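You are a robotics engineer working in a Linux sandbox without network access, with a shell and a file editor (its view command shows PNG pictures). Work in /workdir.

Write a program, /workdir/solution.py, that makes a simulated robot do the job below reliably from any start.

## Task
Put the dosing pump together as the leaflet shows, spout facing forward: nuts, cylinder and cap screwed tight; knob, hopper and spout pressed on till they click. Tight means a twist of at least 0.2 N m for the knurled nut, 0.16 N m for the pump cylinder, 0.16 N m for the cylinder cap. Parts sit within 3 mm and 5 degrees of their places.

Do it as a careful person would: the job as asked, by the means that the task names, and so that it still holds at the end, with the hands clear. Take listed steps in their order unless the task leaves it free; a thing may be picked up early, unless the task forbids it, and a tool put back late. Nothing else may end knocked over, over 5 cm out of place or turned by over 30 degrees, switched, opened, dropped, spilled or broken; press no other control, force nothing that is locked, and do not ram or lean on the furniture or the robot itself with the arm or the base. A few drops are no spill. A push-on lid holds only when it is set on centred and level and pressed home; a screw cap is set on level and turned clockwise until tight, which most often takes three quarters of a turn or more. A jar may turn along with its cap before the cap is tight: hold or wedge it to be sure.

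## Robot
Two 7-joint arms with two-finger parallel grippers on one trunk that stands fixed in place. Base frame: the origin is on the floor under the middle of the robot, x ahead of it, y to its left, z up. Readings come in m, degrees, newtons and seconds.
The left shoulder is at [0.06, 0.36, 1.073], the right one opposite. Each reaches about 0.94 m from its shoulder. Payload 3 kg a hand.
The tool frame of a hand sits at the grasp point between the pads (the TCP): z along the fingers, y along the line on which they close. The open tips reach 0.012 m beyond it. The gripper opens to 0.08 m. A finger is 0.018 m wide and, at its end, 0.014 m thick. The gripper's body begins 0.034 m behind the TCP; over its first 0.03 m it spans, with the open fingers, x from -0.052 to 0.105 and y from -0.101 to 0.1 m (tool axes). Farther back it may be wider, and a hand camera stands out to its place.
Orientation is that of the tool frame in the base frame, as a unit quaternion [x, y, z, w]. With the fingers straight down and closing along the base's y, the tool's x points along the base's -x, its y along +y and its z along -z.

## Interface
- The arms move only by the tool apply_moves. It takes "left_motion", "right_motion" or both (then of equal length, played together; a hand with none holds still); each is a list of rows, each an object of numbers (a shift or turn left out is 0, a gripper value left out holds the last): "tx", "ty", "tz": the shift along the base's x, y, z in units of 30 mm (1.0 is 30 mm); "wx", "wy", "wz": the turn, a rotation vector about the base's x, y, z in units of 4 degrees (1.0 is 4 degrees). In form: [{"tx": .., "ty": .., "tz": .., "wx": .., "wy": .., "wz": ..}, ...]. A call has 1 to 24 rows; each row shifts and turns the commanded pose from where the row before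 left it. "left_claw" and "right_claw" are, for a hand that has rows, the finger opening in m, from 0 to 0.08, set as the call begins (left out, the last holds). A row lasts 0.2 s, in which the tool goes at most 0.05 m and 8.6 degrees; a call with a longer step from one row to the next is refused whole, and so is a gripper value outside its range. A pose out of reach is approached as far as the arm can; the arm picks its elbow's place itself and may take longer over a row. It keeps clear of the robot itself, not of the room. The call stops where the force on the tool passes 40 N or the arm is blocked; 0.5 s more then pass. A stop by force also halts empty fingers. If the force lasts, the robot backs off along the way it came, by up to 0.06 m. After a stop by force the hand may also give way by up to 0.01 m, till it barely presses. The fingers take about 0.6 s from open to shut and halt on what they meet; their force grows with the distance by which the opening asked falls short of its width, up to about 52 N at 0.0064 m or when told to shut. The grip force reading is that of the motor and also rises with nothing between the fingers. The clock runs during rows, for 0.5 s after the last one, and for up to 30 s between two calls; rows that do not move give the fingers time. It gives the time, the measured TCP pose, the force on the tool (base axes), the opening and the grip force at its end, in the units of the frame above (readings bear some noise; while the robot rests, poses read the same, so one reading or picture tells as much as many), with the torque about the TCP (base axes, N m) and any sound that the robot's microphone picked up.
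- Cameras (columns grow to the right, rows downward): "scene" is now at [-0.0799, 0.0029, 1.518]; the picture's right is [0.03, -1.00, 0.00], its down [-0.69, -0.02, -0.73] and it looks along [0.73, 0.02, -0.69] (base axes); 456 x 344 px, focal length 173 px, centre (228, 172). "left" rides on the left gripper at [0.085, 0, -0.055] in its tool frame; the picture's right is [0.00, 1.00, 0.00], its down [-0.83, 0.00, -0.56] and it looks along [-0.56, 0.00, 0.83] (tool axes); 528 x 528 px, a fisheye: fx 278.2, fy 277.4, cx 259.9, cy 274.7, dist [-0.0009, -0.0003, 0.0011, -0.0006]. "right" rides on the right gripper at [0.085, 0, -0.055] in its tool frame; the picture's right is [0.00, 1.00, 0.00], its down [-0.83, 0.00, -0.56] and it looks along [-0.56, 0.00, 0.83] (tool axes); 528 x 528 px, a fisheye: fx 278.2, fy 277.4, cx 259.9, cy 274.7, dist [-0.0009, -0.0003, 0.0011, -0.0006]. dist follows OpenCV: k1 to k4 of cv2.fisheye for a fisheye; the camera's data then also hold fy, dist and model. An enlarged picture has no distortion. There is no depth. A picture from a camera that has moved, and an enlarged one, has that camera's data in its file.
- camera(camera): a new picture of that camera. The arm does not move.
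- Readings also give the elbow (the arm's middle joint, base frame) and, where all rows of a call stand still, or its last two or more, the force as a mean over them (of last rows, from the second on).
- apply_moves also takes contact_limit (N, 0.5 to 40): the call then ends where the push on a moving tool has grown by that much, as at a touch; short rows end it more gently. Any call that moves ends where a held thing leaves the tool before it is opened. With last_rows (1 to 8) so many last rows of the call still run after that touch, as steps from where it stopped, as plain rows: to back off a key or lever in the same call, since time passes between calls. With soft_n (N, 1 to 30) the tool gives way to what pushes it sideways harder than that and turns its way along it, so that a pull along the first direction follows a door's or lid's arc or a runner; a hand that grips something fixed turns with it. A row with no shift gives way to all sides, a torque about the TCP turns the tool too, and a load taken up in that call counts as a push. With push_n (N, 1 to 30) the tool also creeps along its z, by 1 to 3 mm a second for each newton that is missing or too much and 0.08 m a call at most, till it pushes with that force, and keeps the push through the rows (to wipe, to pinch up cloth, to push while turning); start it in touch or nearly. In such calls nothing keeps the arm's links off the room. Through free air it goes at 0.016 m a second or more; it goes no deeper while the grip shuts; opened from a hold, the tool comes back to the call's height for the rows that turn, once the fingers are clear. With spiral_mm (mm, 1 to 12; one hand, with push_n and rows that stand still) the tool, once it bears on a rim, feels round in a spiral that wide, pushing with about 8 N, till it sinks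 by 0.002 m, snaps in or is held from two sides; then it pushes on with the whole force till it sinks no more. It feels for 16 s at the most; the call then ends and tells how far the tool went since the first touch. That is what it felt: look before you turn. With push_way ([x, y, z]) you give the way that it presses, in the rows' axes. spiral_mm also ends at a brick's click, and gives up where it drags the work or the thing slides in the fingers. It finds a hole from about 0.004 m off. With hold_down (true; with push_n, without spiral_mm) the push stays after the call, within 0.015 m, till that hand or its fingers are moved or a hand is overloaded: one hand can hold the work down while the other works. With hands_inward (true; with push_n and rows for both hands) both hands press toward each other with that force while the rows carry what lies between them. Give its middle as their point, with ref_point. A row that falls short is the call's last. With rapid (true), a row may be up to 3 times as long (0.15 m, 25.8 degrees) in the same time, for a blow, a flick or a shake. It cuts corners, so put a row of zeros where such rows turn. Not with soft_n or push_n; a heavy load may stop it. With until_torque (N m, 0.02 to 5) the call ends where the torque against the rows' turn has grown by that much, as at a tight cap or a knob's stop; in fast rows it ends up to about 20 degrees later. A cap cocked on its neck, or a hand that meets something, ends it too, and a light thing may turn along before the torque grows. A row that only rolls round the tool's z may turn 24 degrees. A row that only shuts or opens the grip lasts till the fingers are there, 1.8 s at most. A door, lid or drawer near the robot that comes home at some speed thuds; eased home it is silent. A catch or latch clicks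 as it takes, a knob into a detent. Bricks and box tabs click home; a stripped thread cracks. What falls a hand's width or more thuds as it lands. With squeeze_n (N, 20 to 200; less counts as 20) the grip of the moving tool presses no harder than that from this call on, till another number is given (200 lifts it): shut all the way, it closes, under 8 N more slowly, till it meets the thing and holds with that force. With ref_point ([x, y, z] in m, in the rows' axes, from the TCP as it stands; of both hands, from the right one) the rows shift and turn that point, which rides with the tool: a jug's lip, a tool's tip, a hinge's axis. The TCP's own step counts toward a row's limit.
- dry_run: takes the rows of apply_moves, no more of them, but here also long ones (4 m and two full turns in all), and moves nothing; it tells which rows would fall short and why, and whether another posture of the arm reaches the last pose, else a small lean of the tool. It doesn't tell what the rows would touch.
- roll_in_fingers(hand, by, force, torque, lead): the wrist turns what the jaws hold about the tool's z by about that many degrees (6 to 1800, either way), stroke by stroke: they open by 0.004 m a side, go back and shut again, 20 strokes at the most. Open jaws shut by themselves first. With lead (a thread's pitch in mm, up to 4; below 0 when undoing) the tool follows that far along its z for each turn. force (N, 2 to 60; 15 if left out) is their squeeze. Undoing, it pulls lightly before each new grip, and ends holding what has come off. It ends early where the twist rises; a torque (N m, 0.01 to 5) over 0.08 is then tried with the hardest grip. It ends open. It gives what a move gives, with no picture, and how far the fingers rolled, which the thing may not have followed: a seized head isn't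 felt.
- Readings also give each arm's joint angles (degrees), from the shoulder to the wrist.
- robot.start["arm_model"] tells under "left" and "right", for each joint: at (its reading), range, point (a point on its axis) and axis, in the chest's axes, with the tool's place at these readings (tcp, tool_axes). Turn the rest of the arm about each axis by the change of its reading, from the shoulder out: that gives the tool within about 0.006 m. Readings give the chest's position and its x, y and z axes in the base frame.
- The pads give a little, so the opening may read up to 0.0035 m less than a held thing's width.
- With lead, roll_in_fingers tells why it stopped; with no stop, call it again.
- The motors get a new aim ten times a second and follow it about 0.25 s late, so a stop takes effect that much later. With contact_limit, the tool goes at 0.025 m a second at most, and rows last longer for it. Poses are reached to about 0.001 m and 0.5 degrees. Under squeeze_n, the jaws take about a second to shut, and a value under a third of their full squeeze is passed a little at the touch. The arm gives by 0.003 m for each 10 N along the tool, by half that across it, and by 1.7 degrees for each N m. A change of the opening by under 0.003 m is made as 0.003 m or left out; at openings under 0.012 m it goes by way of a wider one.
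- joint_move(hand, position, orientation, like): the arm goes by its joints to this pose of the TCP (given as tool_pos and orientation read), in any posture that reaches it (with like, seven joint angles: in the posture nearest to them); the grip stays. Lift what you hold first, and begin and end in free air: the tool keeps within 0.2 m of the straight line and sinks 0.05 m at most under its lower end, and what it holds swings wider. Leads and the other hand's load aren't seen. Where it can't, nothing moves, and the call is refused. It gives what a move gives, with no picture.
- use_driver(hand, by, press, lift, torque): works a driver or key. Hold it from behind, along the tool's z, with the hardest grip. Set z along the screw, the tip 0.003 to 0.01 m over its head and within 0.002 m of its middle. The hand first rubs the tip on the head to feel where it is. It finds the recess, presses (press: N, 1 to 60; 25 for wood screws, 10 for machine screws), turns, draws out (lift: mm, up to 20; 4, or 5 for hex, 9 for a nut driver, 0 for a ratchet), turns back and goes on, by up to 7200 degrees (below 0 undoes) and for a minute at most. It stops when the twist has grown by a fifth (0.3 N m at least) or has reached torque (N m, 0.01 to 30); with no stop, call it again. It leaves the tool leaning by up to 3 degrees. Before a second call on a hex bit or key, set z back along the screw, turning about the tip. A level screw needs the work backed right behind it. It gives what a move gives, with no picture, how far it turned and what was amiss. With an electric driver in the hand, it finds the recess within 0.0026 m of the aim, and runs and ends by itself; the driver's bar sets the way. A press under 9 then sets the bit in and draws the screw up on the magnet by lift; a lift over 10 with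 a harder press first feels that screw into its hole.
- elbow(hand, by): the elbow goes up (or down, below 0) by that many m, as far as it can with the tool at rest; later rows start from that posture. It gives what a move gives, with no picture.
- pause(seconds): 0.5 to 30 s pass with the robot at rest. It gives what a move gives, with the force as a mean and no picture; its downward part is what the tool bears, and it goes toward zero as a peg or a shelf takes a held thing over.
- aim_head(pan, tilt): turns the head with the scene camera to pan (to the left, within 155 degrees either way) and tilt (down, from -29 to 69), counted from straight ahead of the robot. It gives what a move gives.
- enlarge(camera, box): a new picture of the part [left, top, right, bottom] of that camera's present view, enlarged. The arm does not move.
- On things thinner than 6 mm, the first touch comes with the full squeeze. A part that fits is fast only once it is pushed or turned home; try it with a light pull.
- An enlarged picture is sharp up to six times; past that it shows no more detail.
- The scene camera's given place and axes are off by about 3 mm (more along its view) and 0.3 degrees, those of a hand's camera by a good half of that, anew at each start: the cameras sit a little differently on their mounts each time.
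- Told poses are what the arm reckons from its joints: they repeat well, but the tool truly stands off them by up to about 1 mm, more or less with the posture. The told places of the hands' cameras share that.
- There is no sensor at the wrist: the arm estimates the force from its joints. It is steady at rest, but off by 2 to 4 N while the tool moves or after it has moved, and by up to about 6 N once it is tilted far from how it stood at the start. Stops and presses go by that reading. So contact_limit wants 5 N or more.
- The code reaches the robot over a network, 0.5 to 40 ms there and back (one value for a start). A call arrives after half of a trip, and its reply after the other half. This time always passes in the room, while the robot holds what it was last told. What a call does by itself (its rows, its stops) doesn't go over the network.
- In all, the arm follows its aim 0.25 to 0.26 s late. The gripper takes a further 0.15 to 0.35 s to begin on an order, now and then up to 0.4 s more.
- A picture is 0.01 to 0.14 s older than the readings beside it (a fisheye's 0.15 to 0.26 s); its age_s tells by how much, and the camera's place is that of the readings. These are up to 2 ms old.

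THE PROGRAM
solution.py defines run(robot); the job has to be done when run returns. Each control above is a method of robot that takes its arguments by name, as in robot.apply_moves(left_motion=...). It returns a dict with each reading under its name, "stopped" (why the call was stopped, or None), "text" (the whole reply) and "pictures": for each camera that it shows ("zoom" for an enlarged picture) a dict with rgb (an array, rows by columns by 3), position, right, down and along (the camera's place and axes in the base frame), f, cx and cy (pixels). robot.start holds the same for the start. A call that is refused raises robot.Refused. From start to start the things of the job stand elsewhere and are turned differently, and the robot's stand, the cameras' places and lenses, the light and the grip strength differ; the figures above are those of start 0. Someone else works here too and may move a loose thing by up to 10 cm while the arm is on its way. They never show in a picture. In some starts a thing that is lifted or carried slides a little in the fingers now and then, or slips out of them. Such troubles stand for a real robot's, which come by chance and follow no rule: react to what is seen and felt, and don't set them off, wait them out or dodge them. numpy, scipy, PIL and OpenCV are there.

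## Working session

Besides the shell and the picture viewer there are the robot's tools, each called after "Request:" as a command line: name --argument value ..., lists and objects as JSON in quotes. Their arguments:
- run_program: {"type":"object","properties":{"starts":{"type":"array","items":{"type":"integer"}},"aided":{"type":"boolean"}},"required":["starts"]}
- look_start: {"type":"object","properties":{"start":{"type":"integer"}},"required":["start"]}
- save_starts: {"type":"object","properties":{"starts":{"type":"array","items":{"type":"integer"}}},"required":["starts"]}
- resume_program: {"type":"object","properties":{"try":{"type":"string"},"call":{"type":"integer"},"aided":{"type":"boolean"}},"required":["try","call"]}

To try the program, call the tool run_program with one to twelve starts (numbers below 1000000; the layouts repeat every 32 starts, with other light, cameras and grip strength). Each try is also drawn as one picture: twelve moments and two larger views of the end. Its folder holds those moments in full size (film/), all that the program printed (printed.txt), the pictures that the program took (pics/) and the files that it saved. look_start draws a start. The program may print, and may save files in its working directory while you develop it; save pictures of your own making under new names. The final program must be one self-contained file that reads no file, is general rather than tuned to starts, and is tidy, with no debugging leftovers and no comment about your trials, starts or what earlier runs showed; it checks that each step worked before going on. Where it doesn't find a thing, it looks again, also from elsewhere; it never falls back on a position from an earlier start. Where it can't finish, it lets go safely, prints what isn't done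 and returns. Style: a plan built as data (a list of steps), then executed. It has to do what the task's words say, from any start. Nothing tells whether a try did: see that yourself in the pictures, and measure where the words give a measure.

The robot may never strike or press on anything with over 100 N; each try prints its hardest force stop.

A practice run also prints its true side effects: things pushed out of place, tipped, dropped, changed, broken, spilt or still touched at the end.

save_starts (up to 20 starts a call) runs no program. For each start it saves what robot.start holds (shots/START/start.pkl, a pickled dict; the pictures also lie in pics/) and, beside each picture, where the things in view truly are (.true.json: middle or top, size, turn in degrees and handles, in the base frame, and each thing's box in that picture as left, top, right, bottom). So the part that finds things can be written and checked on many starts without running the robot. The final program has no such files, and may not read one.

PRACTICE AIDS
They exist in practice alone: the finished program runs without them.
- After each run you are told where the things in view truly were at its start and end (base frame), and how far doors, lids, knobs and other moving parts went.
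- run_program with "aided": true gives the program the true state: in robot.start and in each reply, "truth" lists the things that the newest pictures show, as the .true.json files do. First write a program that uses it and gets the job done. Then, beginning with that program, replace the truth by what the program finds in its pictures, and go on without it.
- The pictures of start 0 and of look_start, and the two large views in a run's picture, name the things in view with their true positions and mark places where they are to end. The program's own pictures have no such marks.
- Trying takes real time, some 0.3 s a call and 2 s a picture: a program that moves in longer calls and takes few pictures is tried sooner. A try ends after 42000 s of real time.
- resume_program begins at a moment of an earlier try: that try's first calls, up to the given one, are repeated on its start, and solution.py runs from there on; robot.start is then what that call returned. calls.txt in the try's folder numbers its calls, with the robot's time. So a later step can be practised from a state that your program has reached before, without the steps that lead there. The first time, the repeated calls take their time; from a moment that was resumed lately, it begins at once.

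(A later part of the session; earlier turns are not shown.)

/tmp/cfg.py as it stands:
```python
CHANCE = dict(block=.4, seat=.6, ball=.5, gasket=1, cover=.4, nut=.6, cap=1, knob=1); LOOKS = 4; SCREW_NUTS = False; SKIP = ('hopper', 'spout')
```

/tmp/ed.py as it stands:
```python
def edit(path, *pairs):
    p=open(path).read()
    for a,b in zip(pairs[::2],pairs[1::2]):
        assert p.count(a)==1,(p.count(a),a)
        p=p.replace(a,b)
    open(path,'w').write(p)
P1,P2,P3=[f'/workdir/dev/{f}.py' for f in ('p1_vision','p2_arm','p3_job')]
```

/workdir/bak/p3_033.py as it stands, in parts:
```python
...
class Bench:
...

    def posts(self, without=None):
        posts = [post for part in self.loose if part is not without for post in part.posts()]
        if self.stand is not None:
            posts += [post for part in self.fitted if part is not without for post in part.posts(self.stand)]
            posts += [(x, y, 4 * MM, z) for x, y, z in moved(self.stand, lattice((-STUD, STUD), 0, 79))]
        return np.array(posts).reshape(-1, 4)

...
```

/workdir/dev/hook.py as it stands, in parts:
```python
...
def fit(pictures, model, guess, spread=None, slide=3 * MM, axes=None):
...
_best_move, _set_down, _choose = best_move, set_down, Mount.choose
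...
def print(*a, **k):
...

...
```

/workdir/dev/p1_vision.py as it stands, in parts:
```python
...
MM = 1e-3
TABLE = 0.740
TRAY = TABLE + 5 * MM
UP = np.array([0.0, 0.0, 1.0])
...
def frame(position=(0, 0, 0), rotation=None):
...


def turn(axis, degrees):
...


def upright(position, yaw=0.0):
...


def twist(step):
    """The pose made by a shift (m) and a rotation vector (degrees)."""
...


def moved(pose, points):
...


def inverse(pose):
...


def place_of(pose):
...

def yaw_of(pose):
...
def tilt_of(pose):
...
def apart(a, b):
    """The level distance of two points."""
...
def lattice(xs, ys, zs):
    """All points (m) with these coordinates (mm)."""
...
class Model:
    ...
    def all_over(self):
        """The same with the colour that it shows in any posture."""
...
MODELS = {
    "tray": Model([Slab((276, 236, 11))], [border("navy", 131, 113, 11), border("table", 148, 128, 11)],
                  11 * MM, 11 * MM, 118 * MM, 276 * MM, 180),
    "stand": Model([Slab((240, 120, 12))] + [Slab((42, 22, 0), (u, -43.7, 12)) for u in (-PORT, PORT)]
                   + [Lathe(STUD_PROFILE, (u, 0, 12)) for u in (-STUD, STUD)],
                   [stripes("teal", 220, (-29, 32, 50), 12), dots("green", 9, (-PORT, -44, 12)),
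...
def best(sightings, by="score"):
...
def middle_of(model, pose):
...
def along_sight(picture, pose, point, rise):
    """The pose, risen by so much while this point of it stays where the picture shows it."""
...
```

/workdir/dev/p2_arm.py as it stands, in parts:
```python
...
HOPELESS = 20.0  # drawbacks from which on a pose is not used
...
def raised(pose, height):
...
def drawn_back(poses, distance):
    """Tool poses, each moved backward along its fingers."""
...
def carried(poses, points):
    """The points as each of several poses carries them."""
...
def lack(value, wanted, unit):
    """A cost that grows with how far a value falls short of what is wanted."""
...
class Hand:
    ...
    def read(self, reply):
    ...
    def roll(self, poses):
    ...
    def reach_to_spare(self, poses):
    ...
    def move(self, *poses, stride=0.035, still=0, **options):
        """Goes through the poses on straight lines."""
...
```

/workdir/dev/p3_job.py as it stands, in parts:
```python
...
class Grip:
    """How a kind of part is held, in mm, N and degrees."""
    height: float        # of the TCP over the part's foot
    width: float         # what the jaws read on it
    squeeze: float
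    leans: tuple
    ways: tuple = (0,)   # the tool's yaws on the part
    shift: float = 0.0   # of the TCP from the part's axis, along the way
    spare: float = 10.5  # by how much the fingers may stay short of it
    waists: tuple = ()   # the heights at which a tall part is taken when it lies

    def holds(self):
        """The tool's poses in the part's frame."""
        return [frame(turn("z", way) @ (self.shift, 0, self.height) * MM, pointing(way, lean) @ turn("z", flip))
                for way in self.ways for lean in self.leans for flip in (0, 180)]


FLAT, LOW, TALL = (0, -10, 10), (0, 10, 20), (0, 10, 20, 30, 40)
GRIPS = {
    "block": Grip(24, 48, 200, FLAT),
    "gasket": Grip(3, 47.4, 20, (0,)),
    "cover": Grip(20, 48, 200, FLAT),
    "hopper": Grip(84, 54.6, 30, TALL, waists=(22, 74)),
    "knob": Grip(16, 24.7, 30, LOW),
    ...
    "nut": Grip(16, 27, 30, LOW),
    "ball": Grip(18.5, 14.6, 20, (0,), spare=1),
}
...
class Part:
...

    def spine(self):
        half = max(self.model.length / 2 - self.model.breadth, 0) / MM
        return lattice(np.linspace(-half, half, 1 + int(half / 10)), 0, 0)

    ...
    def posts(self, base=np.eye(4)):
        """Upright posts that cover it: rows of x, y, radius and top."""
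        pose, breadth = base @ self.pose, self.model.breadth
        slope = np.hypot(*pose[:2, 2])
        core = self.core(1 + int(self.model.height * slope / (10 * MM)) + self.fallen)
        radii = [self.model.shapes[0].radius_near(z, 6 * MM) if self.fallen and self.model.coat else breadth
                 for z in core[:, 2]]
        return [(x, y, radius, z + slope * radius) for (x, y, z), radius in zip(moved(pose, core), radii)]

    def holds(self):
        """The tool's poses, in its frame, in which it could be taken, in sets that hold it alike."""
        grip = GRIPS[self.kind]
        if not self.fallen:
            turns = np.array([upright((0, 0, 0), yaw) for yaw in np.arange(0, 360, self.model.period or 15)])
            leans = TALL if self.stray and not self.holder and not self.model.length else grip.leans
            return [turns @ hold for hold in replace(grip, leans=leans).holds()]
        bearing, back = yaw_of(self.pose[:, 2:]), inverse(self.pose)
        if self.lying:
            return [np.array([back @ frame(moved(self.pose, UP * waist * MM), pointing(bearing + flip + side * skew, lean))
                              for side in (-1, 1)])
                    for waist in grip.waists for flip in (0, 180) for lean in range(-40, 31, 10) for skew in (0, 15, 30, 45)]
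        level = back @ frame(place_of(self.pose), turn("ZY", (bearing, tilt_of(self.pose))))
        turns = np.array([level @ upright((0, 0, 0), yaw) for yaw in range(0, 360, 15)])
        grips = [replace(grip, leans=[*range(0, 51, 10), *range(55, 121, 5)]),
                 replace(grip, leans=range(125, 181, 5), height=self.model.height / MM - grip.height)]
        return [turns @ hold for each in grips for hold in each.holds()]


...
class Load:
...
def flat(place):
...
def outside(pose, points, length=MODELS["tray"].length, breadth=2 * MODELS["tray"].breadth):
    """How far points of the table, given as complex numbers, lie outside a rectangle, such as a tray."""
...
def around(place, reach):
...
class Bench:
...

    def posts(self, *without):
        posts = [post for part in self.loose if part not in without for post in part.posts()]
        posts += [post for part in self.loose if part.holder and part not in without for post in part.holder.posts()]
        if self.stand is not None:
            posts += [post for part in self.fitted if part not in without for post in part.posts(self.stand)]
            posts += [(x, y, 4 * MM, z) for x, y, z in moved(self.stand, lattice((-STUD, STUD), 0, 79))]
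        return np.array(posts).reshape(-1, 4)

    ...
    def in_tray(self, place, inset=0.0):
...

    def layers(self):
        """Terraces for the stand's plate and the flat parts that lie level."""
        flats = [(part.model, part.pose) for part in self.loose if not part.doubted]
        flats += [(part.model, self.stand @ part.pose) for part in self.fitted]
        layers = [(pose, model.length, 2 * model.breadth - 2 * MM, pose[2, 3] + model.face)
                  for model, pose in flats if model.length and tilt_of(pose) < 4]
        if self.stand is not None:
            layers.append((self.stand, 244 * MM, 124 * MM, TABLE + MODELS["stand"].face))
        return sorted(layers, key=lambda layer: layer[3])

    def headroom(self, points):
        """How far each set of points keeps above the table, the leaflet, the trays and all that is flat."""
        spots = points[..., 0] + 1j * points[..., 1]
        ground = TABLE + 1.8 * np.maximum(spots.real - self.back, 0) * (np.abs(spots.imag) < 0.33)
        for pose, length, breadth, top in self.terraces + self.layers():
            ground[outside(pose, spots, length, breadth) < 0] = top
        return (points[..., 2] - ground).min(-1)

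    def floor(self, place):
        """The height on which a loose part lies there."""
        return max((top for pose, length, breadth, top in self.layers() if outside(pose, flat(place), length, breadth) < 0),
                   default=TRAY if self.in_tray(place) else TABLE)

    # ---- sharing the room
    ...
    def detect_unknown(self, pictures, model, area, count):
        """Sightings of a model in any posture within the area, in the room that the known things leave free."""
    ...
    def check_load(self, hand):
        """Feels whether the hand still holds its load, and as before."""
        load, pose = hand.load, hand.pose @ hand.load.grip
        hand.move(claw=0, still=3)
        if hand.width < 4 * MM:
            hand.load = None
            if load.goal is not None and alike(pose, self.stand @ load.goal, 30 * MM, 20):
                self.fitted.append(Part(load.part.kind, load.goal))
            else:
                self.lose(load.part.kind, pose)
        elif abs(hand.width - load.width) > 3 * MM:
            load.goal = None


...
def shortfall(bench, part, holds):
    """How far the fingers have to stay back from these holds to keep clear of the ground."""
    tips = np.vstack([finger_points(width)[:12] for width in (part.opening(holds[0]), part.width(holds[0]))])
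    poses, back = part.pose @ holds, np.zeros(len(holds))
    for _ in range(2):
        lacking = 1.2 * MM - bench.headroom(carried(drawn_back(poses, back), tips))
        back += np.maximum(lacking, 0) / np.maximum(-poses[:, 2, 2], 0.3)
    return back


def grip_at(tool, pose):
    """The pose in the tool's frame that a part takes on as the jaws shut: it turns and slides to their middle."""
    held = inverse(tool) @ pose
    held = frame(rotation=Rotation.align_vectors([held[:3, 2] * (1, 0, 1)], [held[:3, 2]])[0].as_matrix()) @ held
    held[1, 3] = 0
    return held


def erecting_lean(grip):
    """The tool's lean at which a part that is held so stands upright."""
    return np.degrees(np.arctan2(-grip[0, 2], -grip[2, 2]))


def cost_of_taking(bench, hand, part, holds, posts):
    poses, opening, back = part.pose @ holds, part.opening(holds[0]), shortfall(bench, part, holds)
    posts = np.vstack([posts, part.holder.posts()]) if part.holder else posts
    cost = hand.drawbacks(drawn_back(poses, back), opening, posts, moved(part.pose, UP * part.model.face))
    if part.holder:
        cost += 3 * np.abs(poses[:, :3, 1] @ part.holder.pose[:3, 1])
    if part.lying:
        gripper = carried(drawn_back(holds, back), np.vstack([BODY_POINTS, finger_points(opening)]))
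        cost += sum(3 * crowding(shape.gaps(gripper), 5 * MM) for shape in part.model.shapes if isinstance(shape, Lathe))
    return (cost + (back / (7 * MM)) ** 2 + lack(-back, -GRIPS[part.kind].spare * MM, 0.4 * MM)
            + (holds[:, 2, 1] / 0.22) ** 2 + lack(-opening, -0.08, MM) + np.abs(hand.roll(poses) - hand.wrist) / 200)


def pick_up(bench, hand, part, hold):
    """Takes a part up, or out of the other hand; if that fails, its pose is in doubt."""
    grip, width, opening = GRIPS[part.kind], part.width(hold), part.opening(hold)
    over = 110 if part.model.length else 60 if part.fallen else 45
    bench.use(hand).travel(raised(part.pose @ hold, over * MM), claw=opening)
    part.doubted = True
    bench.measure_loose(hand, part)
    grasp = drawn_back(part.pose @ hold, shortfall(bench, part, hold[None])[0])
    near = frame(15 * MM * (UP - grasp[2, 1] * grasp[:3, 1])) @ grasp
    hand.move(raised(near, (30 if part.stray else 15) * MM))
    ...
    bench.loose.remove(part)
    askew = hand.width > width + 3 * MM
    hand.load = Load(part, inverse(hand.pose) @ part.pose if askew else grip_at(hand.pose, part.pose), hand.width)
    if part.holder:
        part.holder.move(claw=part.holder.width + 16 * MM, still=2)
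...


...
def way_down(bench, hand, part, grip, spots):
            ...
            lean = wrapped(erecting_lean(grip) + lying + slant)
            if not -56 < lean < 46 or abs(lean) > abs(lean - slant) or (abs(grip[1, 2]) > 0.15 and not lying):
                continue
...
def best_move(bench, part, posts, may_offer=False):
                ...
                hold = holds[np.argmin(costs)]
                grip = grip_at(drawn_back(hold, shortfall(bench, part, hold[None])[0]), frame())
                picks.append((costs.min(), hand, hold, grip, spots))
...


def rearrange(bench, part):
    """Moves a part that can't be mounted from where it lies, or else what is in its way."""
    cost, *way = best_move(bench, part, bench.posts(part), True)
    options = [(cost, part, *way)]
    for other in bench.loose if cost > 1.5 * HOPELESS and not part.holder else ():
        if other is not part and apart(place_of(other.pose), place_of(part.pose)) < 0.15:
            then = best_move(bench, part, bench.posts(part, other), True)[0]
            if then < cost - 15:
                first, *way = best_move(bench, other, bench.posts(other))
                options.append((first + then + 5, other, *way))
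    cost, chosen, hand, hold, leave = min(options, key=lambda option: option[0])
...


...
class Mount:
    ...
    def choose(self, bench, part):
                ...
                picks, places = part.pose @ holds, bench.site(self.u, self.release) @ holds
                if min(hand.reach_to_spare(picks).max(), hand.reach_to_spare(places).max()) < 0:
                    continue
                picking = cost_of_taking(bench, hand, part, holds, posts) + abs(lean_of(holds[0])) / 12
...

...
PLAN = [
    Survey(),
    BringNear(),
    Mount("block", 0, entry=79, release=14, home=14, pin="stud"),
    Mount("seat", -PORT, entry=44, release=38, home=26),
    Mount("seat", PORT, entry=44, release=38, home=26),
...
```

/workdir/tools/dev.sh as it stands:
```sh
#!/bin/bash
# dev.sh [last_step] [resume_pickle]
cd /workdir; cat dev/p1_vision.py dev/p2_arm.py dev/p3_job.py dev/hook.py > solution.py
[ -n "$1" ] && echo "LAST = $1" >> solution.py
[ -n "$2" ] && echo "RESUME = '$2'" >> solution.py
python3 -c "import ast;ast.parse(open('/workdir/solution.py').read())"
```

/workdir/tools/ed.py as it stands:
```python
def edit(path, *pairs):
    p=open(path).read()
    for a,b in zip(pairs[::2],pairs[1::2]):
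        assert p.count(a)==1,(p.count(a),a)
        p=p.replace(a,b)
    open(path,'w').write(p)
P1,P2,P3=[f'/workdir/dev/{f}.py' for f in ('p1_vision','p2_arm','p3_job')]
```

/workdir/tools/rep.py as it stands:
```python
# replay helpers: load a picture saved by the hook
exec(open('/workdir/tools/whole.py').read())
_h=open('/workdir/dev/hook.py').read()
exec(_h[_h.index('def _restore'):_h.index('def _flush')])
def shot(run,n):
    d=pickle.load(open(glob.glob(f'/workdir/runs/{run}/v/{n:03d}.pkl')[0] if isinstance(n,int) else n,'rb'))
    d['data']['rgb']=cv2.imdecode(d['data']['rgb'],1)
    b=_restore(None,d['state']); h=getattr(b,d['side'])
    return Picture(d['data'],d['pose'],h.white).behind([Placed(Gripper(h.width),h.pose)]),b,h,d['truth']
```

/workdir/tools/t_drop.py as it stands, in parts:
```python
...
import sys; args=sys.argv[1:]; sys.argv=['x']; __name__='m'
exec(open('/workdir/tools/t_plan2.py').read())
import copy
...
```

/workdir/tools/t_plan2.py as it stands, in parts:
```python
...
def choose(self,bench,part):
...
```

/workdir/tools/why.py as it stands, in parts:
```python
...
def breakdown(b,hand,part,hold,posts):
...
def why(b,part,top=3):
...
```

```bash
cd /workdir && sed -n 560,807p dev/p1_vision.py
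```

```text
    clarity = np.maximum(contrast - np.linalg.norm(picture.sample(pixels + along) - picture.sample(pixels - along), axis=-1)[0] / 2, 0)
    return lengths, clarity ** 2 / (clarity ** 2 + 0.02 ** 2)


def colour_agreement(picture, model, pose):
    marks = []
    for colour, points in model.paint:
        points = points[in_sight(picture, model, pose, points)]
        if len(points) >= 3:
            marks.append(likeness(picture.sample(picture.project(moved(pose, points))[None]), colour).mean())
    return float(np.mean(marks) + np.min(marks)) / 2 if marks else 0.0


def standing(model):
    """How far a part that stands level may be from its guess: shifts (m) and turns (degrees)."""
    return np.array([10 * MM, 10 * MM, (0.3 if model.length else 0.03) * MM, 0.02, 0.02, 5 if model.period else 1e-3])


def fit(pictures, model, guess, spread=None, slide=3 * MM, axes=None):
    """Moves the guess till the model's edges lie on those in the pictures.

    spread tells how far it may be off, along and about its own axes or those given."""
    spread = standing(model) if spread is None else np.asarray(spread, float)
    axes = guess if axes is None else axes
    values, offset = np.zeros(4 + 2 * len(pictures)), inverse(axes) @ guess

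    def posed(trial):
        return axes @ twist(trial[:6] * spread) @ offset

    def seen_in(trial):
        """The pose in each picture: the cameras' places are a little off, so these may differ."""
        drifts = np.r_[0, 0, trial[6:]].reshape(-1, 2) * 0.5 * MM
        return [frame(picture.pose[:3, :2] @ drift) @ posed(trial) for picture, drift in zip(pictures, drifts)]

    def misses(trial):
        spots = [picture.project(moved(pose, points)) for picture, pose, (points, _) in zip(pictures, seen_in(trial), outlines)]
        return ((np.vstack(spots) - pixels) * normals).sum(1) / scale

    for index, reach in enumerate(np.array([1.5, 1.5, 1.0, 0.6, 0.4]) * MM):
        if index < 2:
            outlines = [outline(picture, model, posed(values)) for picture in pictures]
            if min(len(points) for points, _ in outlines) < 12:
                return Sighting(guess)
        matches = [match_edges(picture, pose, *edges, reach, slide if index == 0 else 0)
                   for picture, pose, edges in zip(pictures, seen_in(values), outlines)]
        pixels, normals, scale, contrast = map(np.concatenate, zip(*matches))
        grain, miss = np.maximum(0.3 * MM, 0.6 / scale), misses(values)
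        trust = weight = np.clip((contrast - 0.015) / 0.05, 0, 1)
        slopes = np.stack([misses(values + step) - miss for step in 1e-3 * np.eye(len(values))], 1) / 1e-3
        for _ in range(4):
            weighted = slopes.T * trust / grain ** 2
            values = values - np.linalg.solve(weighted @ slopes + np.eye(len(values)), weighted @ miss + values)
            miss = misses(values)
            trust = weight / (1 + (miss / np.maximum(0.4 * reach, 0.6 * grain)) ** 2) ** 2
    hits = np.exp(-0.5 * (miss / grain) ** 2)
    lengths, clarity = np.hstack([edge_evidence(picture, *match) for picture, match in zip(pictures, matches)])
    colour = np.mean([colour_agreement(picture, model, pose) for picture, pose in zip(pictures, seen_in(values))])
    return Sighting(posed(values), (weight * hits).mean(), colour, lengths @ (clarity * hits - 0.25) / len(pictures))


def face_stencil(model, pose):
    """The edges of an upright model's face (points and ways) and its painted points, as a plan view shows them."""
    points, ways = model.edges(UP * 10)
    level = (np.abs(points[:, 2] - model.face) < 3.5 * MM) & (np.abs(ways[:, 2]) < 0.1)
    return moved(pose, points[level]), ways[level] @ pose[:3, :3].T, [moved(pose, marks) for _, marks in model.paint]


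def cast_stencil(picture, height, model, pose):
    """The same for a model in any pose: what the camera sees of it, cast on the plan at this height.

    A slender part shows streaks of light and shade along its axis, which count as edges too."""
    def cast(points):
        rays = moved(pose, points) - picture.eye
        return picture.eye + rays * (height - picture.eye[2]) / rays[:, 2:]

    picture = copy(picture)
    picture.screens = []
    points, ways = outline(picture, model, pose)
    coat = model.paint[0][1][in_sight(picture, model, pose, model.paint[0][1])]
    if not model.squat:
        points, ways = np.vstack([points, coat]), np.vstack([ways, 0 * coat + UP])
    return cast(points), cast(points + 0.1 * MM * ways) - cast(points), [cast(coat)]


def guesses(picture, model, area, height, poses, stencil, count, blur=0.0):
    """The likeliest places within area (x and y ranges) for poses at its middle, by their stencils in a plan view."""
    cell = 2.5 * MM if model.length else 1.0 * MM
    middle, stencils = np.mean(area, 1), [stencil(model, pose) for pose in poses]
    half = int(max(np.abs(np.vstack([spots, *marks])[:, :2] - middle).max(initial=0) for spots, _, marks in stencils) / cell) + 4
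    xs, ys = (np.arange(low - half * cell, high + (half + 1) * cell, cell) for low, high in area)
    plan, shown = picture.plan(xs, ys, height)
    plan = cv2.GaussianBlur(plan, (0, 0), 0.7)
    gx, gy = np.gradient(plan, axis=(0, 1))
    xx, yy, xy = (gx * gx).sum(-1), (gy * gy).sum(-1), (gx * gy).sum(-1)
    fields = [(xx - yy) / (xx + yy + 0.003), 2 * xy / (xx + yy + 0.003)]
    fields += [likeness(plan, colour) for colour, _ in model.paint]
    fields = [cv2.GaussianBlur(np.float32(f * shown), (0, 0), blur / cell + 0.01) for f in fields]

    def matched(values, spots, weights):
        kernel = np.zeros((2 * half + 1, 2 * half + 1), np.float32)
        np.add.at(kernel, tuple((np.round((spots[:, :2] - middle) / cell).astype(int) + half).T), weights / max(len(spots), 1))
        return cv2.filter2D(values, -1, kernel)[half:-half, half:-half]

    scores = []
    for spots, ways, marks in stencils:
        double = 2 * np.arctan2(ways[:, 1], ways[:, 0]) + np.pi
        edges = matched(fields[0], spots, np.cos(double)) + matched(fields[1], spots, np.sin(double))
        colours = [matched(field, points, 1.0) for field, points in zip(fields[2:], marks)]
        scores.append(np.maximum(edges, 0) * (0.05 + np.mean(colours, 0) + np.min(colours, 0)) / 2)
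    merit, which = np.max(scores, 0), np.argmax(scores, 0)
    found = []
    for _ in range(count):
        i, j = np.unravel_index(np.argmax(merit), merit.shape)
        if merit[i, j] < 0.03:
            break
        found.append(frame((xs[i + half] - middle[0], ys[j + half] - middle[1], 0)) @ poses[which[i, j]])
        cv2.circle(merit, (int(j), int(i)), int(min(model.breadth, 25 * MM) / cell), 0, -1)
    return found


def upright_guesses(picture, model, area, foot, yaws, count):
    poses = [upright((*np.mean(area, 1), foot), yaw) for yaw in yaws]
    return guesses(picture, model, area, foot + model.face, poses, face_stencil, count)


def aim_nozzle(picture, model, seen, within=180):
    """The sighting, turned about its axis by so many degrees at most till its nozzle lies on a streak of the picture."""
    tube = lattice(0, np.linspace(-14, -38, 13), 34.4)

    def streak(pose):
        spots = moved(pose, tube[in_sight(picture, model, pose, tube + 4 * MM * UP)])
        if len(spots) < 4:
            return 0.0
        across = np.cross(pose[:3, 1], spots[0] - picture.eye)
        lines = spots[:, None] + np.outer(np.linspace(-4.5, 4.5, 19) * MM, across / np.linalg.norm(across))
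        steps = np.abs(np.median(np.diff(picture.sample(picture.project(lines)).mean(-1)), 0))
        return len(spots) * np.sqrt(steps[:9].sum() * steps[9:].sum())

    if not model.nozzle or seen.support < 0.15:
        return seen
    poses = sorted((seen.pose @ upright((0, 0, 0), yaw) for yaw in np.arange(-within, within, 2.5)), key=streak)
    return best((fit([picture], model, pose, (MM, MM, 0.03 * MM, 0.02, 0.02, 1.5), 0) for pose in poses[-6:]), "evidence")


def detect(picture, model, area, floor, yaws=None, count=3):
    """The sightings of a model that stands upright within area, on the height floor(place)."""
    if yaws is None or not model.length:
        yaws = np.arange(0, model.period if model.length else 1, 4.0)
    found = []
    for guess in upright_guesses(picture, model, area, floor(np.mean(area, 1)), yaws, count):
        guess[2, 3] = floor(place_of(guess))
        found.append(aim_nozzle(picture, model, fit([picture], model, guess)))
    return found


def middle_of(model, pose):
    return moved(pose, UP * model.height / 2)


def lowest(model, pose):
    """The height of the model's lowest point."""
    if model.length:
        return model.box(pose, 0)[:, 2].min()
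    if not model.coat:
        return pose[2, 3]
    radii, heights = model.shapes[0].profile.T
    return pose[2, 3] + (heights * pose[2, 2] - radii * np.hypot(*pose[2, :2])).min()


def resting(model, place, rotation):
    """The pose in which the model, so turned, rests on a floor with its middle over this place."""
    pose = frame(rotation=rotation)
    return frame(place - np.r_[middle_of(model, pose)[:2], lowest(model, pose)], rotation)


def erected(model, pose):
    """The pose, set upright about the model's middle."""
    return upright(middle_of(model, pose) - UP * model.height / 2, yaw_of(pose))


def stray_guesses(picture, model, area, floor):
    """The likeliest poses within area of a model that may stand, lean, lie or be upside down."""
    place = np.r_[np.mean(area, 1), floor(np.mean(area, 1))]
    poses = [seen.pose for seen in detect(picture, model, area, floor)]
    if model.length:
        poses += upright_guesses(picture, model, area, place[2] + 20 * MM, np.arange(0, model.period, 4), 2)
    for tilt in () if not model.coat else (45, 90, 135, 180) if model.squat else (65, 90):
        yaws = np.arange(0, 360, 360 if tilt == 180 else 20 if model.squat else 7.5)
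        postures = [resting(model, place, turn("ZYZ", (yaw, tilt, roll))) for yaw in yaws for roll in ((9, 171) if model.nozzle else (0,))]
        height = middle_of(model, postures[0])[2]
        for pose in guesses(picture, model.all_over(), area, height, postures, partial(cast_stencil, picture, height), 2, model.height / 80):
            middle = middle_of(model, pose)
            poses.append(along_sight(picture, pose, middle, floor(middle) - place[2]))
    return poses


def along_sight(picture, pose, point, rise):
    """The pose, risen by so much while this point of it stays where the picture shows it."""
    sight = picture.eye - point
    return frame(rise * sight / sight[2]) @ pose


def look_alikes(pictures, model, pose):
    """Poses for which this one is easily taken: nearer or farther, shifted, tipped or end for end."""
    middle, step = frame(UP * model.height / 2), min(25, 0.9 / max(model.length, model.height))
    changes = [(0, 0, 0, 0, 0, 0)]
    for side in (-1, 1):
        if model.length:
            changes += [(0, 0, 0, 16 * side, 0, 0), (0, 0, 0, 0, step * side, 0), (0, 0, 0, 0, 0, step * side)]
        if model.coat:
            changes += [(0, 0, 0, step * side, 0, 0), (0, 0, 0, 0, step * side, 0), (0, 0, 8 * MM * side, 0, 0, 0)]
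        if model.nozzle:
            changes += [(0, 0, 0, 0, 0, 20 * side), (0, 0, 0, 0, 0, 165 * side)]
    if model.coat:
        changes.append((0, 0, 0, 0, 180, 0))
    return ([pose @ middle @ twist(change) @ inverse(middle) for change in changes]
            + [along_sight(picture, pose, middle_of(model, pose), rise * MM) for picture in pictures for rise in (-10, 10)])


def fit_freely(pictures, model, pose):
    """Fits a model in any posture."""
    tilt = 6 if model.coat or model.length else 1e-3
    return fit(pictures, model.all_over(), pose, [4 * MM] * 3 + [tilt] * 3, 4 * MM, frame(middle_of(model, pose)))


def detect_stray(pictures, model, area, floor, is_new, count):
    """The best few sightings within area of a model that may rest in any posture, if is_new(pose)."""
    def fits(poses):
        return [seen for seen in (fit_freely(pictures, model, pose) for pose in poses) if is_new(seen.pose)]

    found, rough = [], fits(pose for picture in pictures for pose in stray_guesses(picture, model, area, floor))
    while rough and len(found) < count:
        seen = best(rough, "merit")
        rough = [other for other in rough if not alike(other.pose, seen.pose, 6 * MM, 20)]
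        for _ in range(5):
            better = best(fits(look_alikes(pictures, model, seen.pose)), "merit")
            if better.merit < max(seen.merit + 1, 0):
                break
            seen = better
        found.append(seen)
    return found


def turned_like(model, pose, other):
    """Of the turns about its axis in which the model looks as in this pose, the nearest to another pose."""
    change = inverse(pose) @ other
    angle = np.degrees(np.arctan2(change[1, 0] - change[0, 1], change[0, 0] + change[1, 1]))
    return pose @ upright((0, 0, 0), model.period * round(angle / model.period) if model.period else angle)
```

```bash
cd /workdir && grep -n "def box" -A8 dev/p1_vision.py; grep -n "^MODELS" -A42 dev/p1_vision.py | cut -c1-200; grep -n "best_move\|layers\|grip_at" dev/*.py tools/*.py | grep -v "^dev/p3_job" | cut -c1-220
```

```text
375:    def box(self, pose, margin):
376-        """The corners of a box round it."""
377-        x, y = max(self.length / 2, self.breadth) + margin, self.breadth + margin
378-        return moved(pose, [(a, b, c) for a in (-x, x) for b in (-max(y, self.nozzle + margin / 2), y) for c in (0, self.height)])
379-
380-    def edges(self, eye):
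381-        found = [shape.edges(eye) for shape in self.shapes]
382-        return np.vstack([f[0] for f in found]), np.vstack([f[1] for f in found])
383-
408:MODELS = {
409-    "tray": Model([Slab((276, 236, 11))], [border("navy", 131, 113, 11), border("table", 148, 128, 11)],
410-                  11 * MM, 11 * MM, 118 * MM, 276 * MM, 180),
411-    "stand": Model([Slab((240, 120, 12))] + [Slab((42, 22, 0), (u, -43.7, 12)) for u in (-PORT, PORT)]
412-                   + [Lathe(STUD_PROFILE, (u, 0, 12)) for u in (-STUD, STUD)],
413-                   [stripes("teal", 220, (-29, 32, 50), 12), dots("green", 9, (-PORT, -44, 12)),
414-                    dots("orange", 9, (PORT, -44, 12))], 12 * MM, 79 * MM, 60 * MM, 240 * MM, 360),
415-    "block": plate(30, POCKETS, [stripes("white", 200, (-18, 18), 30)], 180),
416-    "gasket": plate(3, POCKETS, [stripes("scarlet", 200, (-18, 18), 3)], 180),
417-    "cover": plate(20, [(-PORT, 36), (-PORT, 18.2), (-PORT, 16.4), (0, 24.4), (PORT, 32), (PORT, 14.2), (PORT, 12.4)],
418-                   [stripes("grey", 200, (-21, 21), 20), dots("green", 14, (-PORT, 0, 20)),
419-                    dots("orange", 12, (PORT, 0, 20))], 360),
420-    "ball": Model([Ball(8)], [dots("grey", 3, (0, 0, 16)), dots("navy or teal or table", 11.5, (0, 0, 6))],
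421-                  11 * MM, 16 * MM, 8 * MM),
422-    "seat": turned("blue", [(0, 0), (10.5, 0), (11.9, 4), (11.8, 23.8), (9.7, 24), (8.5, 22.8), (8.5, 6), (0, 6)],
423-                   [dots("blue", 10.5, (0, 0, 24))], 24, Rim(24, (0, 0, 6.2))),
424-    "nut": turned("brass", [(0, 8), (4.3, 8), (4.3, 1.2), (5.5, 0), (8.9, 0), (9, 5), (12.3, 5), (13.7, 6.5), (13.7, 16.5),
425-                            (12.3, 18), (4.3, 18), (4.3, 9), (0, 9)], [dots("brass or white", 9, (0, 0, 18))], 18),
426-    "cylinder": turned("grey or slate", [(0, 0), (11.8, 0), (11.8, 10), (17, 10), (16.8, 75.8), (14.4, 76), (12.9, 74.5),
427-                                         (12.9, 14), (0, 14)],
428-                       [dots("black", 6, (0, 0, 76)), dots("grey", 15.5, (0, 0, 76))], 76,
429-                       *[Rim(34.2, (0, 0, z)) for z in range(25, 60, 8)]),
430-    "piston": turned("grey or slate", [(0, 0), (11.5, 0), (12.5, 1), (12.5, 16), (5, 16), (4.8, 91.8), (3.5, 92), (3.5, 99),
431-                                       (2.5, 100), (0, 100)],
432-                     [dots("white", 9, (0, 0, 16))], 16, Rim(25.2, (0, 0, 7.2)), Rim(25.2, (0, 0, 8.9))),
433-    "cap": turned("black or slate", [(0, 13), (5.6, 13), (5.6, 11.3), (7.5, 9), (17.3, 9), (17.3, 1.8), (19, 0), (20.8, 0),
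434-                                     (20.7, 15.9), (5.6, 16), (5.6, 13.5), (0, 13.5)],
435-                  [dots("black or slate", 13, (0, 0, 16)), dots("black", 2.5, (0, 0, 16))], 16,
436-                  Rim(41.8, (0, 0, 8.9)), Rim(34.4, (0, 0, 8.9))),
437-    "knob": turned("red", [(0, 9), (3.8, 9), (3.8, 1.1), (4.8, 0), (13, 0), (13, 18), (9, 22), (0, 22)],
438-                   [dots("red", 6, (0, 0, 22)), dots("red", 13.2, (0, 0, 13))], 20, Rim(26.2, (0, 0, 8.6))),
439-    "hopper": turned("green", [(0, 0), (8, 0), (8, 10), (11, 10), (11, 34), (28, 60), (28, 92), (26, 92), (26, 61), (0, 35)],
440-                     [dots("green", 18, (0, 0, 92))], 92),
441-    "spout": turned("orange", [(0, 0), (5, 0), (6, 1), (6, 10), (10, 10), (10, 42), (8, 44), (0, 44)],
442-                    [dots("orange", 5, (0, 0, 44)), dots("orange", 1, (0, 0, 44))], 43,
443-                    Lathe([(3.2, 10), (3.2, 39)], (0, 0, 34.4), turn("x", 90)),
444-                    Lathe([(0, 17), (3.2, 17), (3.2, 26)], (0, -46, 0)), nozzle=50),
445-}
446-# The ends of the pins that a nut, the cap and the knob go over; their origin is the tip.
447-PINS = {
448-    "stud": Placed(Lathe([(0, 0), (4, 0), (4, 11), (3, 12), (0, 12)]), frame(-12 * MM * UP)),
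449-    "rod": Placed(Lathe([(0, 0), (4.8, 0), (4.8, 19.8), (3.5, 20), (3.5, 27), (2.5, 28), (0, 28)]), frame(-28 * MM * UP)),
450-}
dev/hook.py:133:_best_move, _set_down, _choose = best_move, set_down, Mount.choose
dev/hook.py:134:def best_move(bench, part, posts, may_offer=False):
dev/hook.py:135:    t = _time.process_time(); r = _best_move(bench, part, posts, may_offer)
tools/t_plan2.py:62:_choose,_best_move,_pick=Mount.choose,best_move,pick_up
tools/t_plan2.py:67:def best_move(bench,part,posts,o=False):
tools/t_plan2.py:68:    c=_best_move(bench,part,posts,o); LOG.append(f'[mv {part.kind[:4]} t{tilt_of(part.pose):.0f} '+(f'{c[1].side[0]} l{lean_of(part.pose@c[2]):.0f} w{c[2][2,3]/MM:.0f} k{abs(np.degrees(np.arcsin(c[2][
tools/why.py:5:    grip=grip_at(drawn_back(hold,back[0]),frame())
tools/why.py:18:                grip=grip_at(drawn_back(holds[i],shortfall(b,part,holds[i][None])[0]),frame())
```

```bash
cd /workdir && cat > /tmp/e.py <<'E'
exec(open('/workdir/tools/ed.py').read())
edit(P3,
'''    waists: tuple = ()   # the heights at which a tall part is taken when it lies
''','''    waists: tuple = ()   # the heights at which a tall part is taken when it lies
    shifts: tuple = ()   # further shifts, for a part that has come to lie in a tight spot
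''',
'''FLAT, LOW, TALL = (0, -10, 10), (0, 10, 20), (0, 10, 20, 30, 40)
''','''FLAT, LOW, TALL = (0, -10, 10), (0, 10, 20), (0, 10, 20, 30, 40)
ALONG = (-90, -45, 45, 90)
''',
'"block": Grip(24, 48, 200, FLAT),','"block": Grip(24, 48, 200, FLAT, shifts=ALONG),',
'"gasket": Grip(3, 47.4, 20, (0,)),','"gasket": Grip(3, 47.4, 20, (0,), shifts=ALONG),',
'"cover": Grip(20, 48, 200, FLAT),','"cover": Grip(20, 48, 200, FLAT, shifts=ALONG),',
'"ball": Grip(18.5, 14.6, 20, (0,), spare=1),','"ball": Grip(18.5, 14.6, 20, (0,), spare=1, shifts=(4.5,)),',
'''        slope = np.hypot(*pose[:2, 2])
        core = self.core(''','''        slope = np.hypot(*pose[:2, 2])
        if self.model.length and slope > 0.07:
            face = lattice(np.linspace(-103, 103, 27), np.linspace(-19, 19, 5), self.model.height / MM)
            return [(x, y, 5 * MM, z) for x, y, z in moved(pose, face)]
        core = self.core(''',
'''        grip = GRIPS[self.kind]
        if not self.fallen:
            turns = np.array([upright((0, 0, 0), yaw) for yaw in np.arange(0, 360, self.model.period or 15)])
            leans = TALL if self.stray and not self.holder and not self.model.length else grip.leans
            return [turns @ hold for hold in replace(grip, leans=leans).holds()]
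        bearing, back = yaw_of(self.pose[:, 2:]), inverse(self.pose)
''','''        grip = GRIPS[self.kind]
        if not self.fallen:
            turns = np.array([upright((0, 0, 0), yaw) for yaw in np.arange(0, 360, self.model.period or 15)])
            leans = TALL if self.stray and not self.holder and not self.model.length else grip.leans
            holds = [hold for shift in (grip.shift, *grip.shifts * self.stray)
                     for hold in replace(grip, leans=leans, shift=shift).holds()]
            if self.model.length and abs(self.pose[2, 1]) > 0.05:
                plumb = frame(rotation=turn("x", -np.degrees(np.arctan2(*self.pose[2, 1:3]))))
                holds += [plumb @ raised(hold, -abs(self.pose[2, 1]) * self.model.breadth) for hold in holds]
            return [turns @ hold for hold in holds]
        bearing, back = yaw_of(self.pose[:, 2:]), inverse(self.pose)
''',
'''    def spine(self):
''','''    def grip(self, hold):
        """Its pose in the tool's frame after the jaws have shut: it slides to their middle and, if round, turns."""
        held = inverse(hold)
        if not self.model.length:
            held = frame(rotation=Rotation.align_vectors([held[:3, 2] * (1, 0, 1)], [held[:3, 2]])[0].as_matrix()) @ held
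        held[1, 3] = 0
        return held

    def spine(self):
''',
'''def grip_at(tool, pose):
    """The pose in the tool's frame that a part takes on as the jaws shut: it turns and slides to their middle."""
    held = inverse(tool) @ pose
    held = frame(rotation=Rotation.align_vectors([held[:3, 2] * (1, 0, 1)], [held[:3, 2]])[0].as_matrix()) @ held
    held[1, 3] = 0
    return held


''','',
'''    askew = hand.width > width + 3 * MM
    hand.load = Load(part, inverse(hand.pose) @ part.pose if askew else grip_at(hand.pose, part.pose), hand.width)
''','''    hold, askew = inverse(part.pose) @ hand.pose, hand.width > width + 3 * MM
    hand.load = Load(part, inverse(hold) if askew else part.grip(hold), hand.width)
''',
'''grip = grip_at(drawn_back(hold, shortfall(bench, part, hold[None])[0]), frame())''','''grip = part.grip(drawn_back(hold, shortfall(bench, part, hold[None])[0]))''',
'''(abs(grip[1, 2]) > 0.15 and not lying):''','''(model.coat and not lying and abs(grip[1, 2]) > 0.15):''',
'''    def layers(self):
        """Terraces for the stand's plate and the flat parts that lie level."""
        flats = [(part.model, part.pose) for part in self.loose if not part.doubted]
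        flats += [(part.model, self.stand @ part.pose) for part in self.fitted]
        layers = [(pose, model.length, 2 * model.breadth - 2 * MM, pose[2, 3] + model.face)
                  for model, pose in flats if model.length and tilt_of(pose) < 4]
        if self.stand is not None:
            layers.append((self.stand, 244 * MM, 124 * MM, TABLE + MODELS["stand"].face))
        return sorted(layers, key=lambda layer: layer[3])

    def headroom(self, points):
        """How far each set of points keeps above the table, the leaflet, the trays and all that is flat."""
        spots = points[..., 0] + 1j * points[..., 1]
        ground = TABLE + 1.8 * np.maximum(spots.real - self.back, 0) * (np.abs(spots.imag) < 0.33)
        for pose, length, breadth, top in self.terraces + self.layers():
            ground[outside(pose, spots, length, breadth) < 0] = top
        return (points[..., 2] - ground).min(-1)

    def floor(self, place):
        """The height on which a loose part lies there."""
        return max((top for pose, length, breadth, top in self.layers() if outside(pose, flat(place), length, breadth) < 0),
                   default=TRAY if self.in_tray(place) else TABLE)
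''','''    def covered(self, ground, spots, without=None):
        """The heights of the ground at points of the table, with the stand's plate and the flat parts on it."""
        flats = [(part.model, part.pose) for part in self.loose if not (part.doubted or part.fallen or part is without)]
        if self.stand is not None:
            flats += [(MODELS["stand"], self.stand)] + [(part.model, self.stand @ part.pose) for part in self.fitted]
        for model, pose in flats:
            if model.length:
                face = pose @ frame(UP * model.face)
                top = face[2, 3] - ((spots - flat(place_of(face))) * flat(face[:, 2]).conjugate()).real / face[2, 2]
                inside = outside(face, spots, model.length, 2 * model.breadth) < MM
                ground = np.maximum(ground, top * inside)
        return ground

    def headroom(self, points, without=None):
        """How far each set of points keeps above the table, the leaflet, the trays and all that is flat."""
        spots = points[..., 0] + 1j * points[..., 1]
        ground = TABLE + 1.8 * np.maximum(spots.real - self.back, 0) * (np.abs(spots.imag) < 0.33)
        for pose, length, breadth, top in self.terraces:
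            ground[outside(pose, spots, length, breadth) < 0] = top
        return (points[..., 2] - self.covered(ground, spots, without)).min(-1)

    def floor(self, place):
        """The height on which a loose part lies there."""
        return float(self.covered(TRAY if self.in_tray(place) else TABLE, flat(place)))
''',
'''        lacking = 1.2 * MM - bench.headroom(carried(drawn_back(poses, back), tips))
''','''        lacking = (0 if part.model.length else 1.2 * MM) - bench.headroom(carried(drawn_back(poses, back), tips), part)
''',
'''            + (holds[:, 2, 1] / 0.22) ** 2 + lack(-opening, -0.08, MM) + np.abs(hand.roll(poses) - hand.wrist) / 200)
''','''            + (holds[:, 2, 1] / 0.22) ** 2 + (off_centre(holds[0]) / (25 * MM)) ** 2 + lack(-opening, -0.08, MM)
            + np.abs(hand.roll(poses) - hand.wrist) / 200)
''',
'''def erecting_lean(grip):''','''def off_centre(hold):
    return np.hypot(*hold[:2, 3])


def erecting_lean(grip):''',
'''                if min(hand.reach_to_spare(picks).max(), hand.reach_to_spare(places).max()) < 0:
''','''                if min(hand.reach_to_spare(picks).max(), hand.reach_to_spare(places).max()) < 0 or off_centre(holds[0]) > 10 * MM:
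''',
'''def best_move(bench, part, posts, may_offer=False):
    """The best way to take a part up and to leave it better: the cost, the hand, its hold and what it then does."""
    picks, options = [], [(np.inf, None, None, None)]
''','''def best_move(bench, part, may_offer=False):
    """The best way to take a part up and to leave it better: the cost, the hand, its hold and what it then does."""
    posts, picks, options = bench.posts(part), [], [(np.inf, None, None, None)]
''',
'''    cost, *way = best_move(bench, part, bench.posts(part), True)
    options = [(cost, part, *way)]
    for other in bench.loose if cost > 1.5 * HOPELESS and not part.holder else ():
        if other is not part and apart(place_of(other.pose), place_of(part.pose)) < 0.15:
            then = best_move(bench, part, bench.posts(part, other), True)[0]
            if then < cost - 15:
                first, *way = best_move(bench, other, bench.posts(other))
''','''    cost, *way = best_move(bench, part, True)
    options, loose = [(cost, part, *way)], bench.loose
    for other in loose if cost > 1.5 * HOPELESS and not part.holder else ():
        if other is not part and apart(place_of(other.pose), place_of(part.pose)) < 0.15:
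            bench.loose = [each for each in loose if each is not other]
            then, bench.loose = best_move(bench, part, True)[0], loose
            if then < cost - 15:
                first, *way = best_move(bench, other)
''',
'''        hand.move(claw=0, still=3)
''','''        hand.move(claw=0, still=10)
''',
'''    def posts(self, *without):
        posts = [post for part in self.loose if part not in without for post in part.posts()]
        posts += [post for part in self.loose if part.holder and part not in without for post in part.holder.posts()]
        if self.stand is not None:
            posts += [post for part in self.fitted if part not in without for post in part.posts(self.stand)]
''','''    def posts(self, without=None):
        posts = [post for part in self.loose if part is not without for post in part.posts()]
        posts += [post for part in self.loose if part.holder and part is not without for post in part.holder.posts()]
        if self.stand is not None:
            posts += [post for part in self.fitted if part is not without for post in part.posts(self.stand)]
''')
edit(P1,'''    if model.coat:
        changes.append((0, 0, 0, 0, 180, 0))
    return ([pose @ middle @ twist(change) @ inverse(middle) for change in changes]
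            + [along_sight(picture, pose, middle_of(model, pose), rise * MM) for picture in pictures for rise in (-10, 10)])
''','''    if model.coat:
        changes.append((0, 0, 0, 0, 180, 0))
    rises = (-10 * MM, 10 * MM) if model.coat or model.length else ()
    return ([pose @ middle @ twist(change) @ inverse(middle) for change in changes]
            + [along_sight(picture, pose, middle_of(model, pose), rise) for picture in pictures for rise in rises])
''','''    """Fits a model in any posture."""
    tilt = 6 if model.coat or model.length else 1e-3
    return fit(pictures, model.all_over(), pose, [4 * MM] * 3 + [tilt] * 3, 4 * MM, frame(middle_of(model, pose)))
''','''    """Fits a model in any posture; a ball has but one, on the floor."""
    rise, tilt = (4 * MM, 6) if model.coat or model.length else (0.3 * MM, 1e-3)
    return fit(pictures, model.all_over(), pose, [4 * MM, 4 * MM, rise] + [tilt] * 3, 4 * MM, frame(middle_of(model, pose)))
''')
edit('/workdir/dev/hook.py','def best_move(bench, part, posts, may_offer=False):','def best_move(bench, part, may_offer=False):','_best_move(bench, part, posts, may_offer)','_best_move(bench, part, may_offer)')
edit('/workdir/tools/t_plan2.py','def best_move(bench,part,posts,o=False):','def best_move(bench,part,o=False):','_best_move(bench,part,posts,o)','_best_move(bench,part,o)')
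edit('/workdir/tools/why.py','grip=grip_at(drawn_back(hold,back[0]),frame())','grip=part.grip(drawn_back(hold,back[0]))','grip=grip_at(drawn_back(holds[i],shortfall(b,part,holds[i][None])[0]),frame())','grip=part.grip(drawn_back(holds[i],shortfall(b,part,holds[i][None])[0]))')
E
python3 /tmp/e.py; cat > /tmp/t.py <<'E'
__name__='m'
exec(open('/workdir/tools/why.py').read())
def plan(run,n,kind,pose=None):
    p,b,h,tr=shot(run,n); part=next(q for q in b.loose if q.kind==kind); part.doubted=False; part.stray=True
    t=[t for t in tr if kind in t['name']]; 
    if pose is not None: part.pose=pose(part,b,p)
    b.snags=[]
    why(b,part,2)
    st=next(s for s in PLAN if getattr(s,'kind','')==kind)
    c=st.choose(b,part); print('  mount',c[0], breakdown(b,c[1],part,c[2],b.posts(part)) if len(c)>1 else '')
    def pk(bench,hand,chosen,hold): print('  PICK',chosen.kind,hold[:3,3].round(3),breakdown(b,hand,chosen,hold,b.posts(chosen))); raise Lost
    globals()['pick_up']=pk
    try: rearrange(b,part)
    except (Lost,Setback) as e: print('  ',e)
def refit(part,b,p):
    part.doubted=True
    return best(b.detect_unknown([p],part.model,around(middle_of(part.model,part.pose),.03),3) if b.loose.remove(part) is None else 0,'merit').pose, b.loose.insert(0,part), setattr(part,'doubted',False)
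plan('042_start7',80,'gasket'); plan('042_start17',60,'gasket'); plan('042_start12',56,'ball')
E
python3 /tmp/t.py
```

```text
gasket mid [0.645 0.192 0.755] axis [0. 0. 1.] stand [0.669 0.089 0.74 ] -47
  7 l head -34 lean 0 skew 0 erect -0 w 3 | reach 230 roll 26 body 6 ground 14 fing 7 own 0 back 7.1 offer inf
  7 l head -34 lean 0 skew 0 erect -0 w 3 | reach 230 roll 26 body 6 ground 14 fing 7 own 0 back 7.1 offer inf
  --
  5173 l head -34 lean 0 skew 0 erect -0 w 3 | reach 193 roll 27 body 11 ground 46 fing 0 own 0 back 39.1 offer inf
  5173 l head -34 lean 0 skew 0 erect -0 w 3 | reach 193 roll 27 body 11 ground 46 fing 0 own 0 back 39.1 offer inf
  --
  mount 5172.753738985528 l head -34 lean 0 skew 0 erect -0 w 3 | reach 193 roll 27 body 11 ground 46 fing 0 own 0 back 39.1 offer inf
  PICK gasket [ 0.045 -0.     0.003] l head -34 lean 0 skew 0 erect -0 w 3 | reach 230 roll 26 body 6 ground 14 fing 7 own 0 back 7.1 offer inf
   
gasket mid [0.722 0.324 0.752] axis [-0.12 -0.31  0.94] stand [0.682 0.012 0.74 ] -27
  2573 l head -21 lean 0 skew -19 erect -0 w -5 | reach 52 roll 29 body 46 ground 46 fing -0 own 0 back 30.6 offer inf
  2586 l head -21 lean 0 skew -19 erect -0 w -5 | reach 95 roll 28 body 46 ground 46 fing -0 own 0 back 30.7 offer inf
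  --
  5106 l head -21 lean 0 skew 0 erect -0 w 3 | reach 157 roll 29 body 39 ground 41 fing -0 own 0 back 39.0 offer inf
  5106 l head -21 lean 0 skew 0 erect -0 w 3 | reach 157 roll 29 body 39 ground 41 fing -0 own 0 back 39.0 offer inf
  --
  mount 2634.9418357722398 l head -21 lean 0 skew -19 erect -0 w -5 | reach 138 roll 27 body 46 ground 46 fing -0 own 0 back 30.8 offer inf
  PICK cover [0.   0.   0.02] l head -21 lean 10 skew 0 erect 10 w 20 | reach 187 roll 31 body 36 ground 26 fing -1 own 0 back 1.7 offer inf
   
ball mid [0.675 0.048 0.762] axis [0. 0. 1.] stand [0.648 0.131 0.74 ] 129
  18 l head -135 lean 10 skew 0 erect 10 w 18 | reach 100 roll -63 body 3 ground 18 fing 3 own 0 back 0.0 offer inf
  21 l head 45 lean -20 skew 0 erect -20 w 18 | reach 86 roll 117 body 1 ground 13 fing 2 own 0 back 0.0 offer inf
  --
  3617 l head 45 lean 0 skew 0 erect -0 w 18 | reach 113 roll 117 body 14 ground 47 fing 1 own 0 back 25.0 offer inf
  3617 l head 45 lean 0 skew 0 erect -0 w 18 | reach 113 roll 117 body 14 ground 47 fing 1 own 0 back 25.0 offer inf
  --
  mount 22.225389262191836 l head -135 lean 10 skew 0 erect 10 w 18 | reach 100 roll -63 body 3 ground 18 fing 3 own 0 back 0.0 offer inf
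  PICK ball [-0.003 -0.003  0.018] l head -135 lean 10 skew 0 erect 10 w 18 | reach 100 roll -63 body 3 ground 18 fing 3 own 0 back 0.0 offer inf
   
```

```bash
cd /workdir; echo "CHANCE = dict(block=.5, gasket=1, cover=.7); LOOKS = 4; SCREW_NUTS = False; SKIP = ('seat', 'ball', 'nut', 'cylinder', 'piston', 'cap', 'knob', 'hopper', 'spout')" > /tmp/cfg.py; tools/dev.sh; cat /tmp/cfg.py dev/x20.py >> solution.py; python3 tools/t_plan2.py 0 5 17 | cut -c1-200
```

```text
0 t596 cpu13 n1 (0.644, -0.018, 60) reach8(hopp) roll32(nut) ground13(ball) arm75(spou) gap1(spou) spou:r10=11
5 t608 cpu12 n1 (0.687, 0.011, 148) reach20(pist) roll32(nut) ground23(bloc) arm101(cap) gap-1(spou)
17 t575 cpu13 n0 (0.681, 0.011, -27) reach29(nut) roll32(cyli) ground23(bloc) arm80(spou) gap-1(spou)
```

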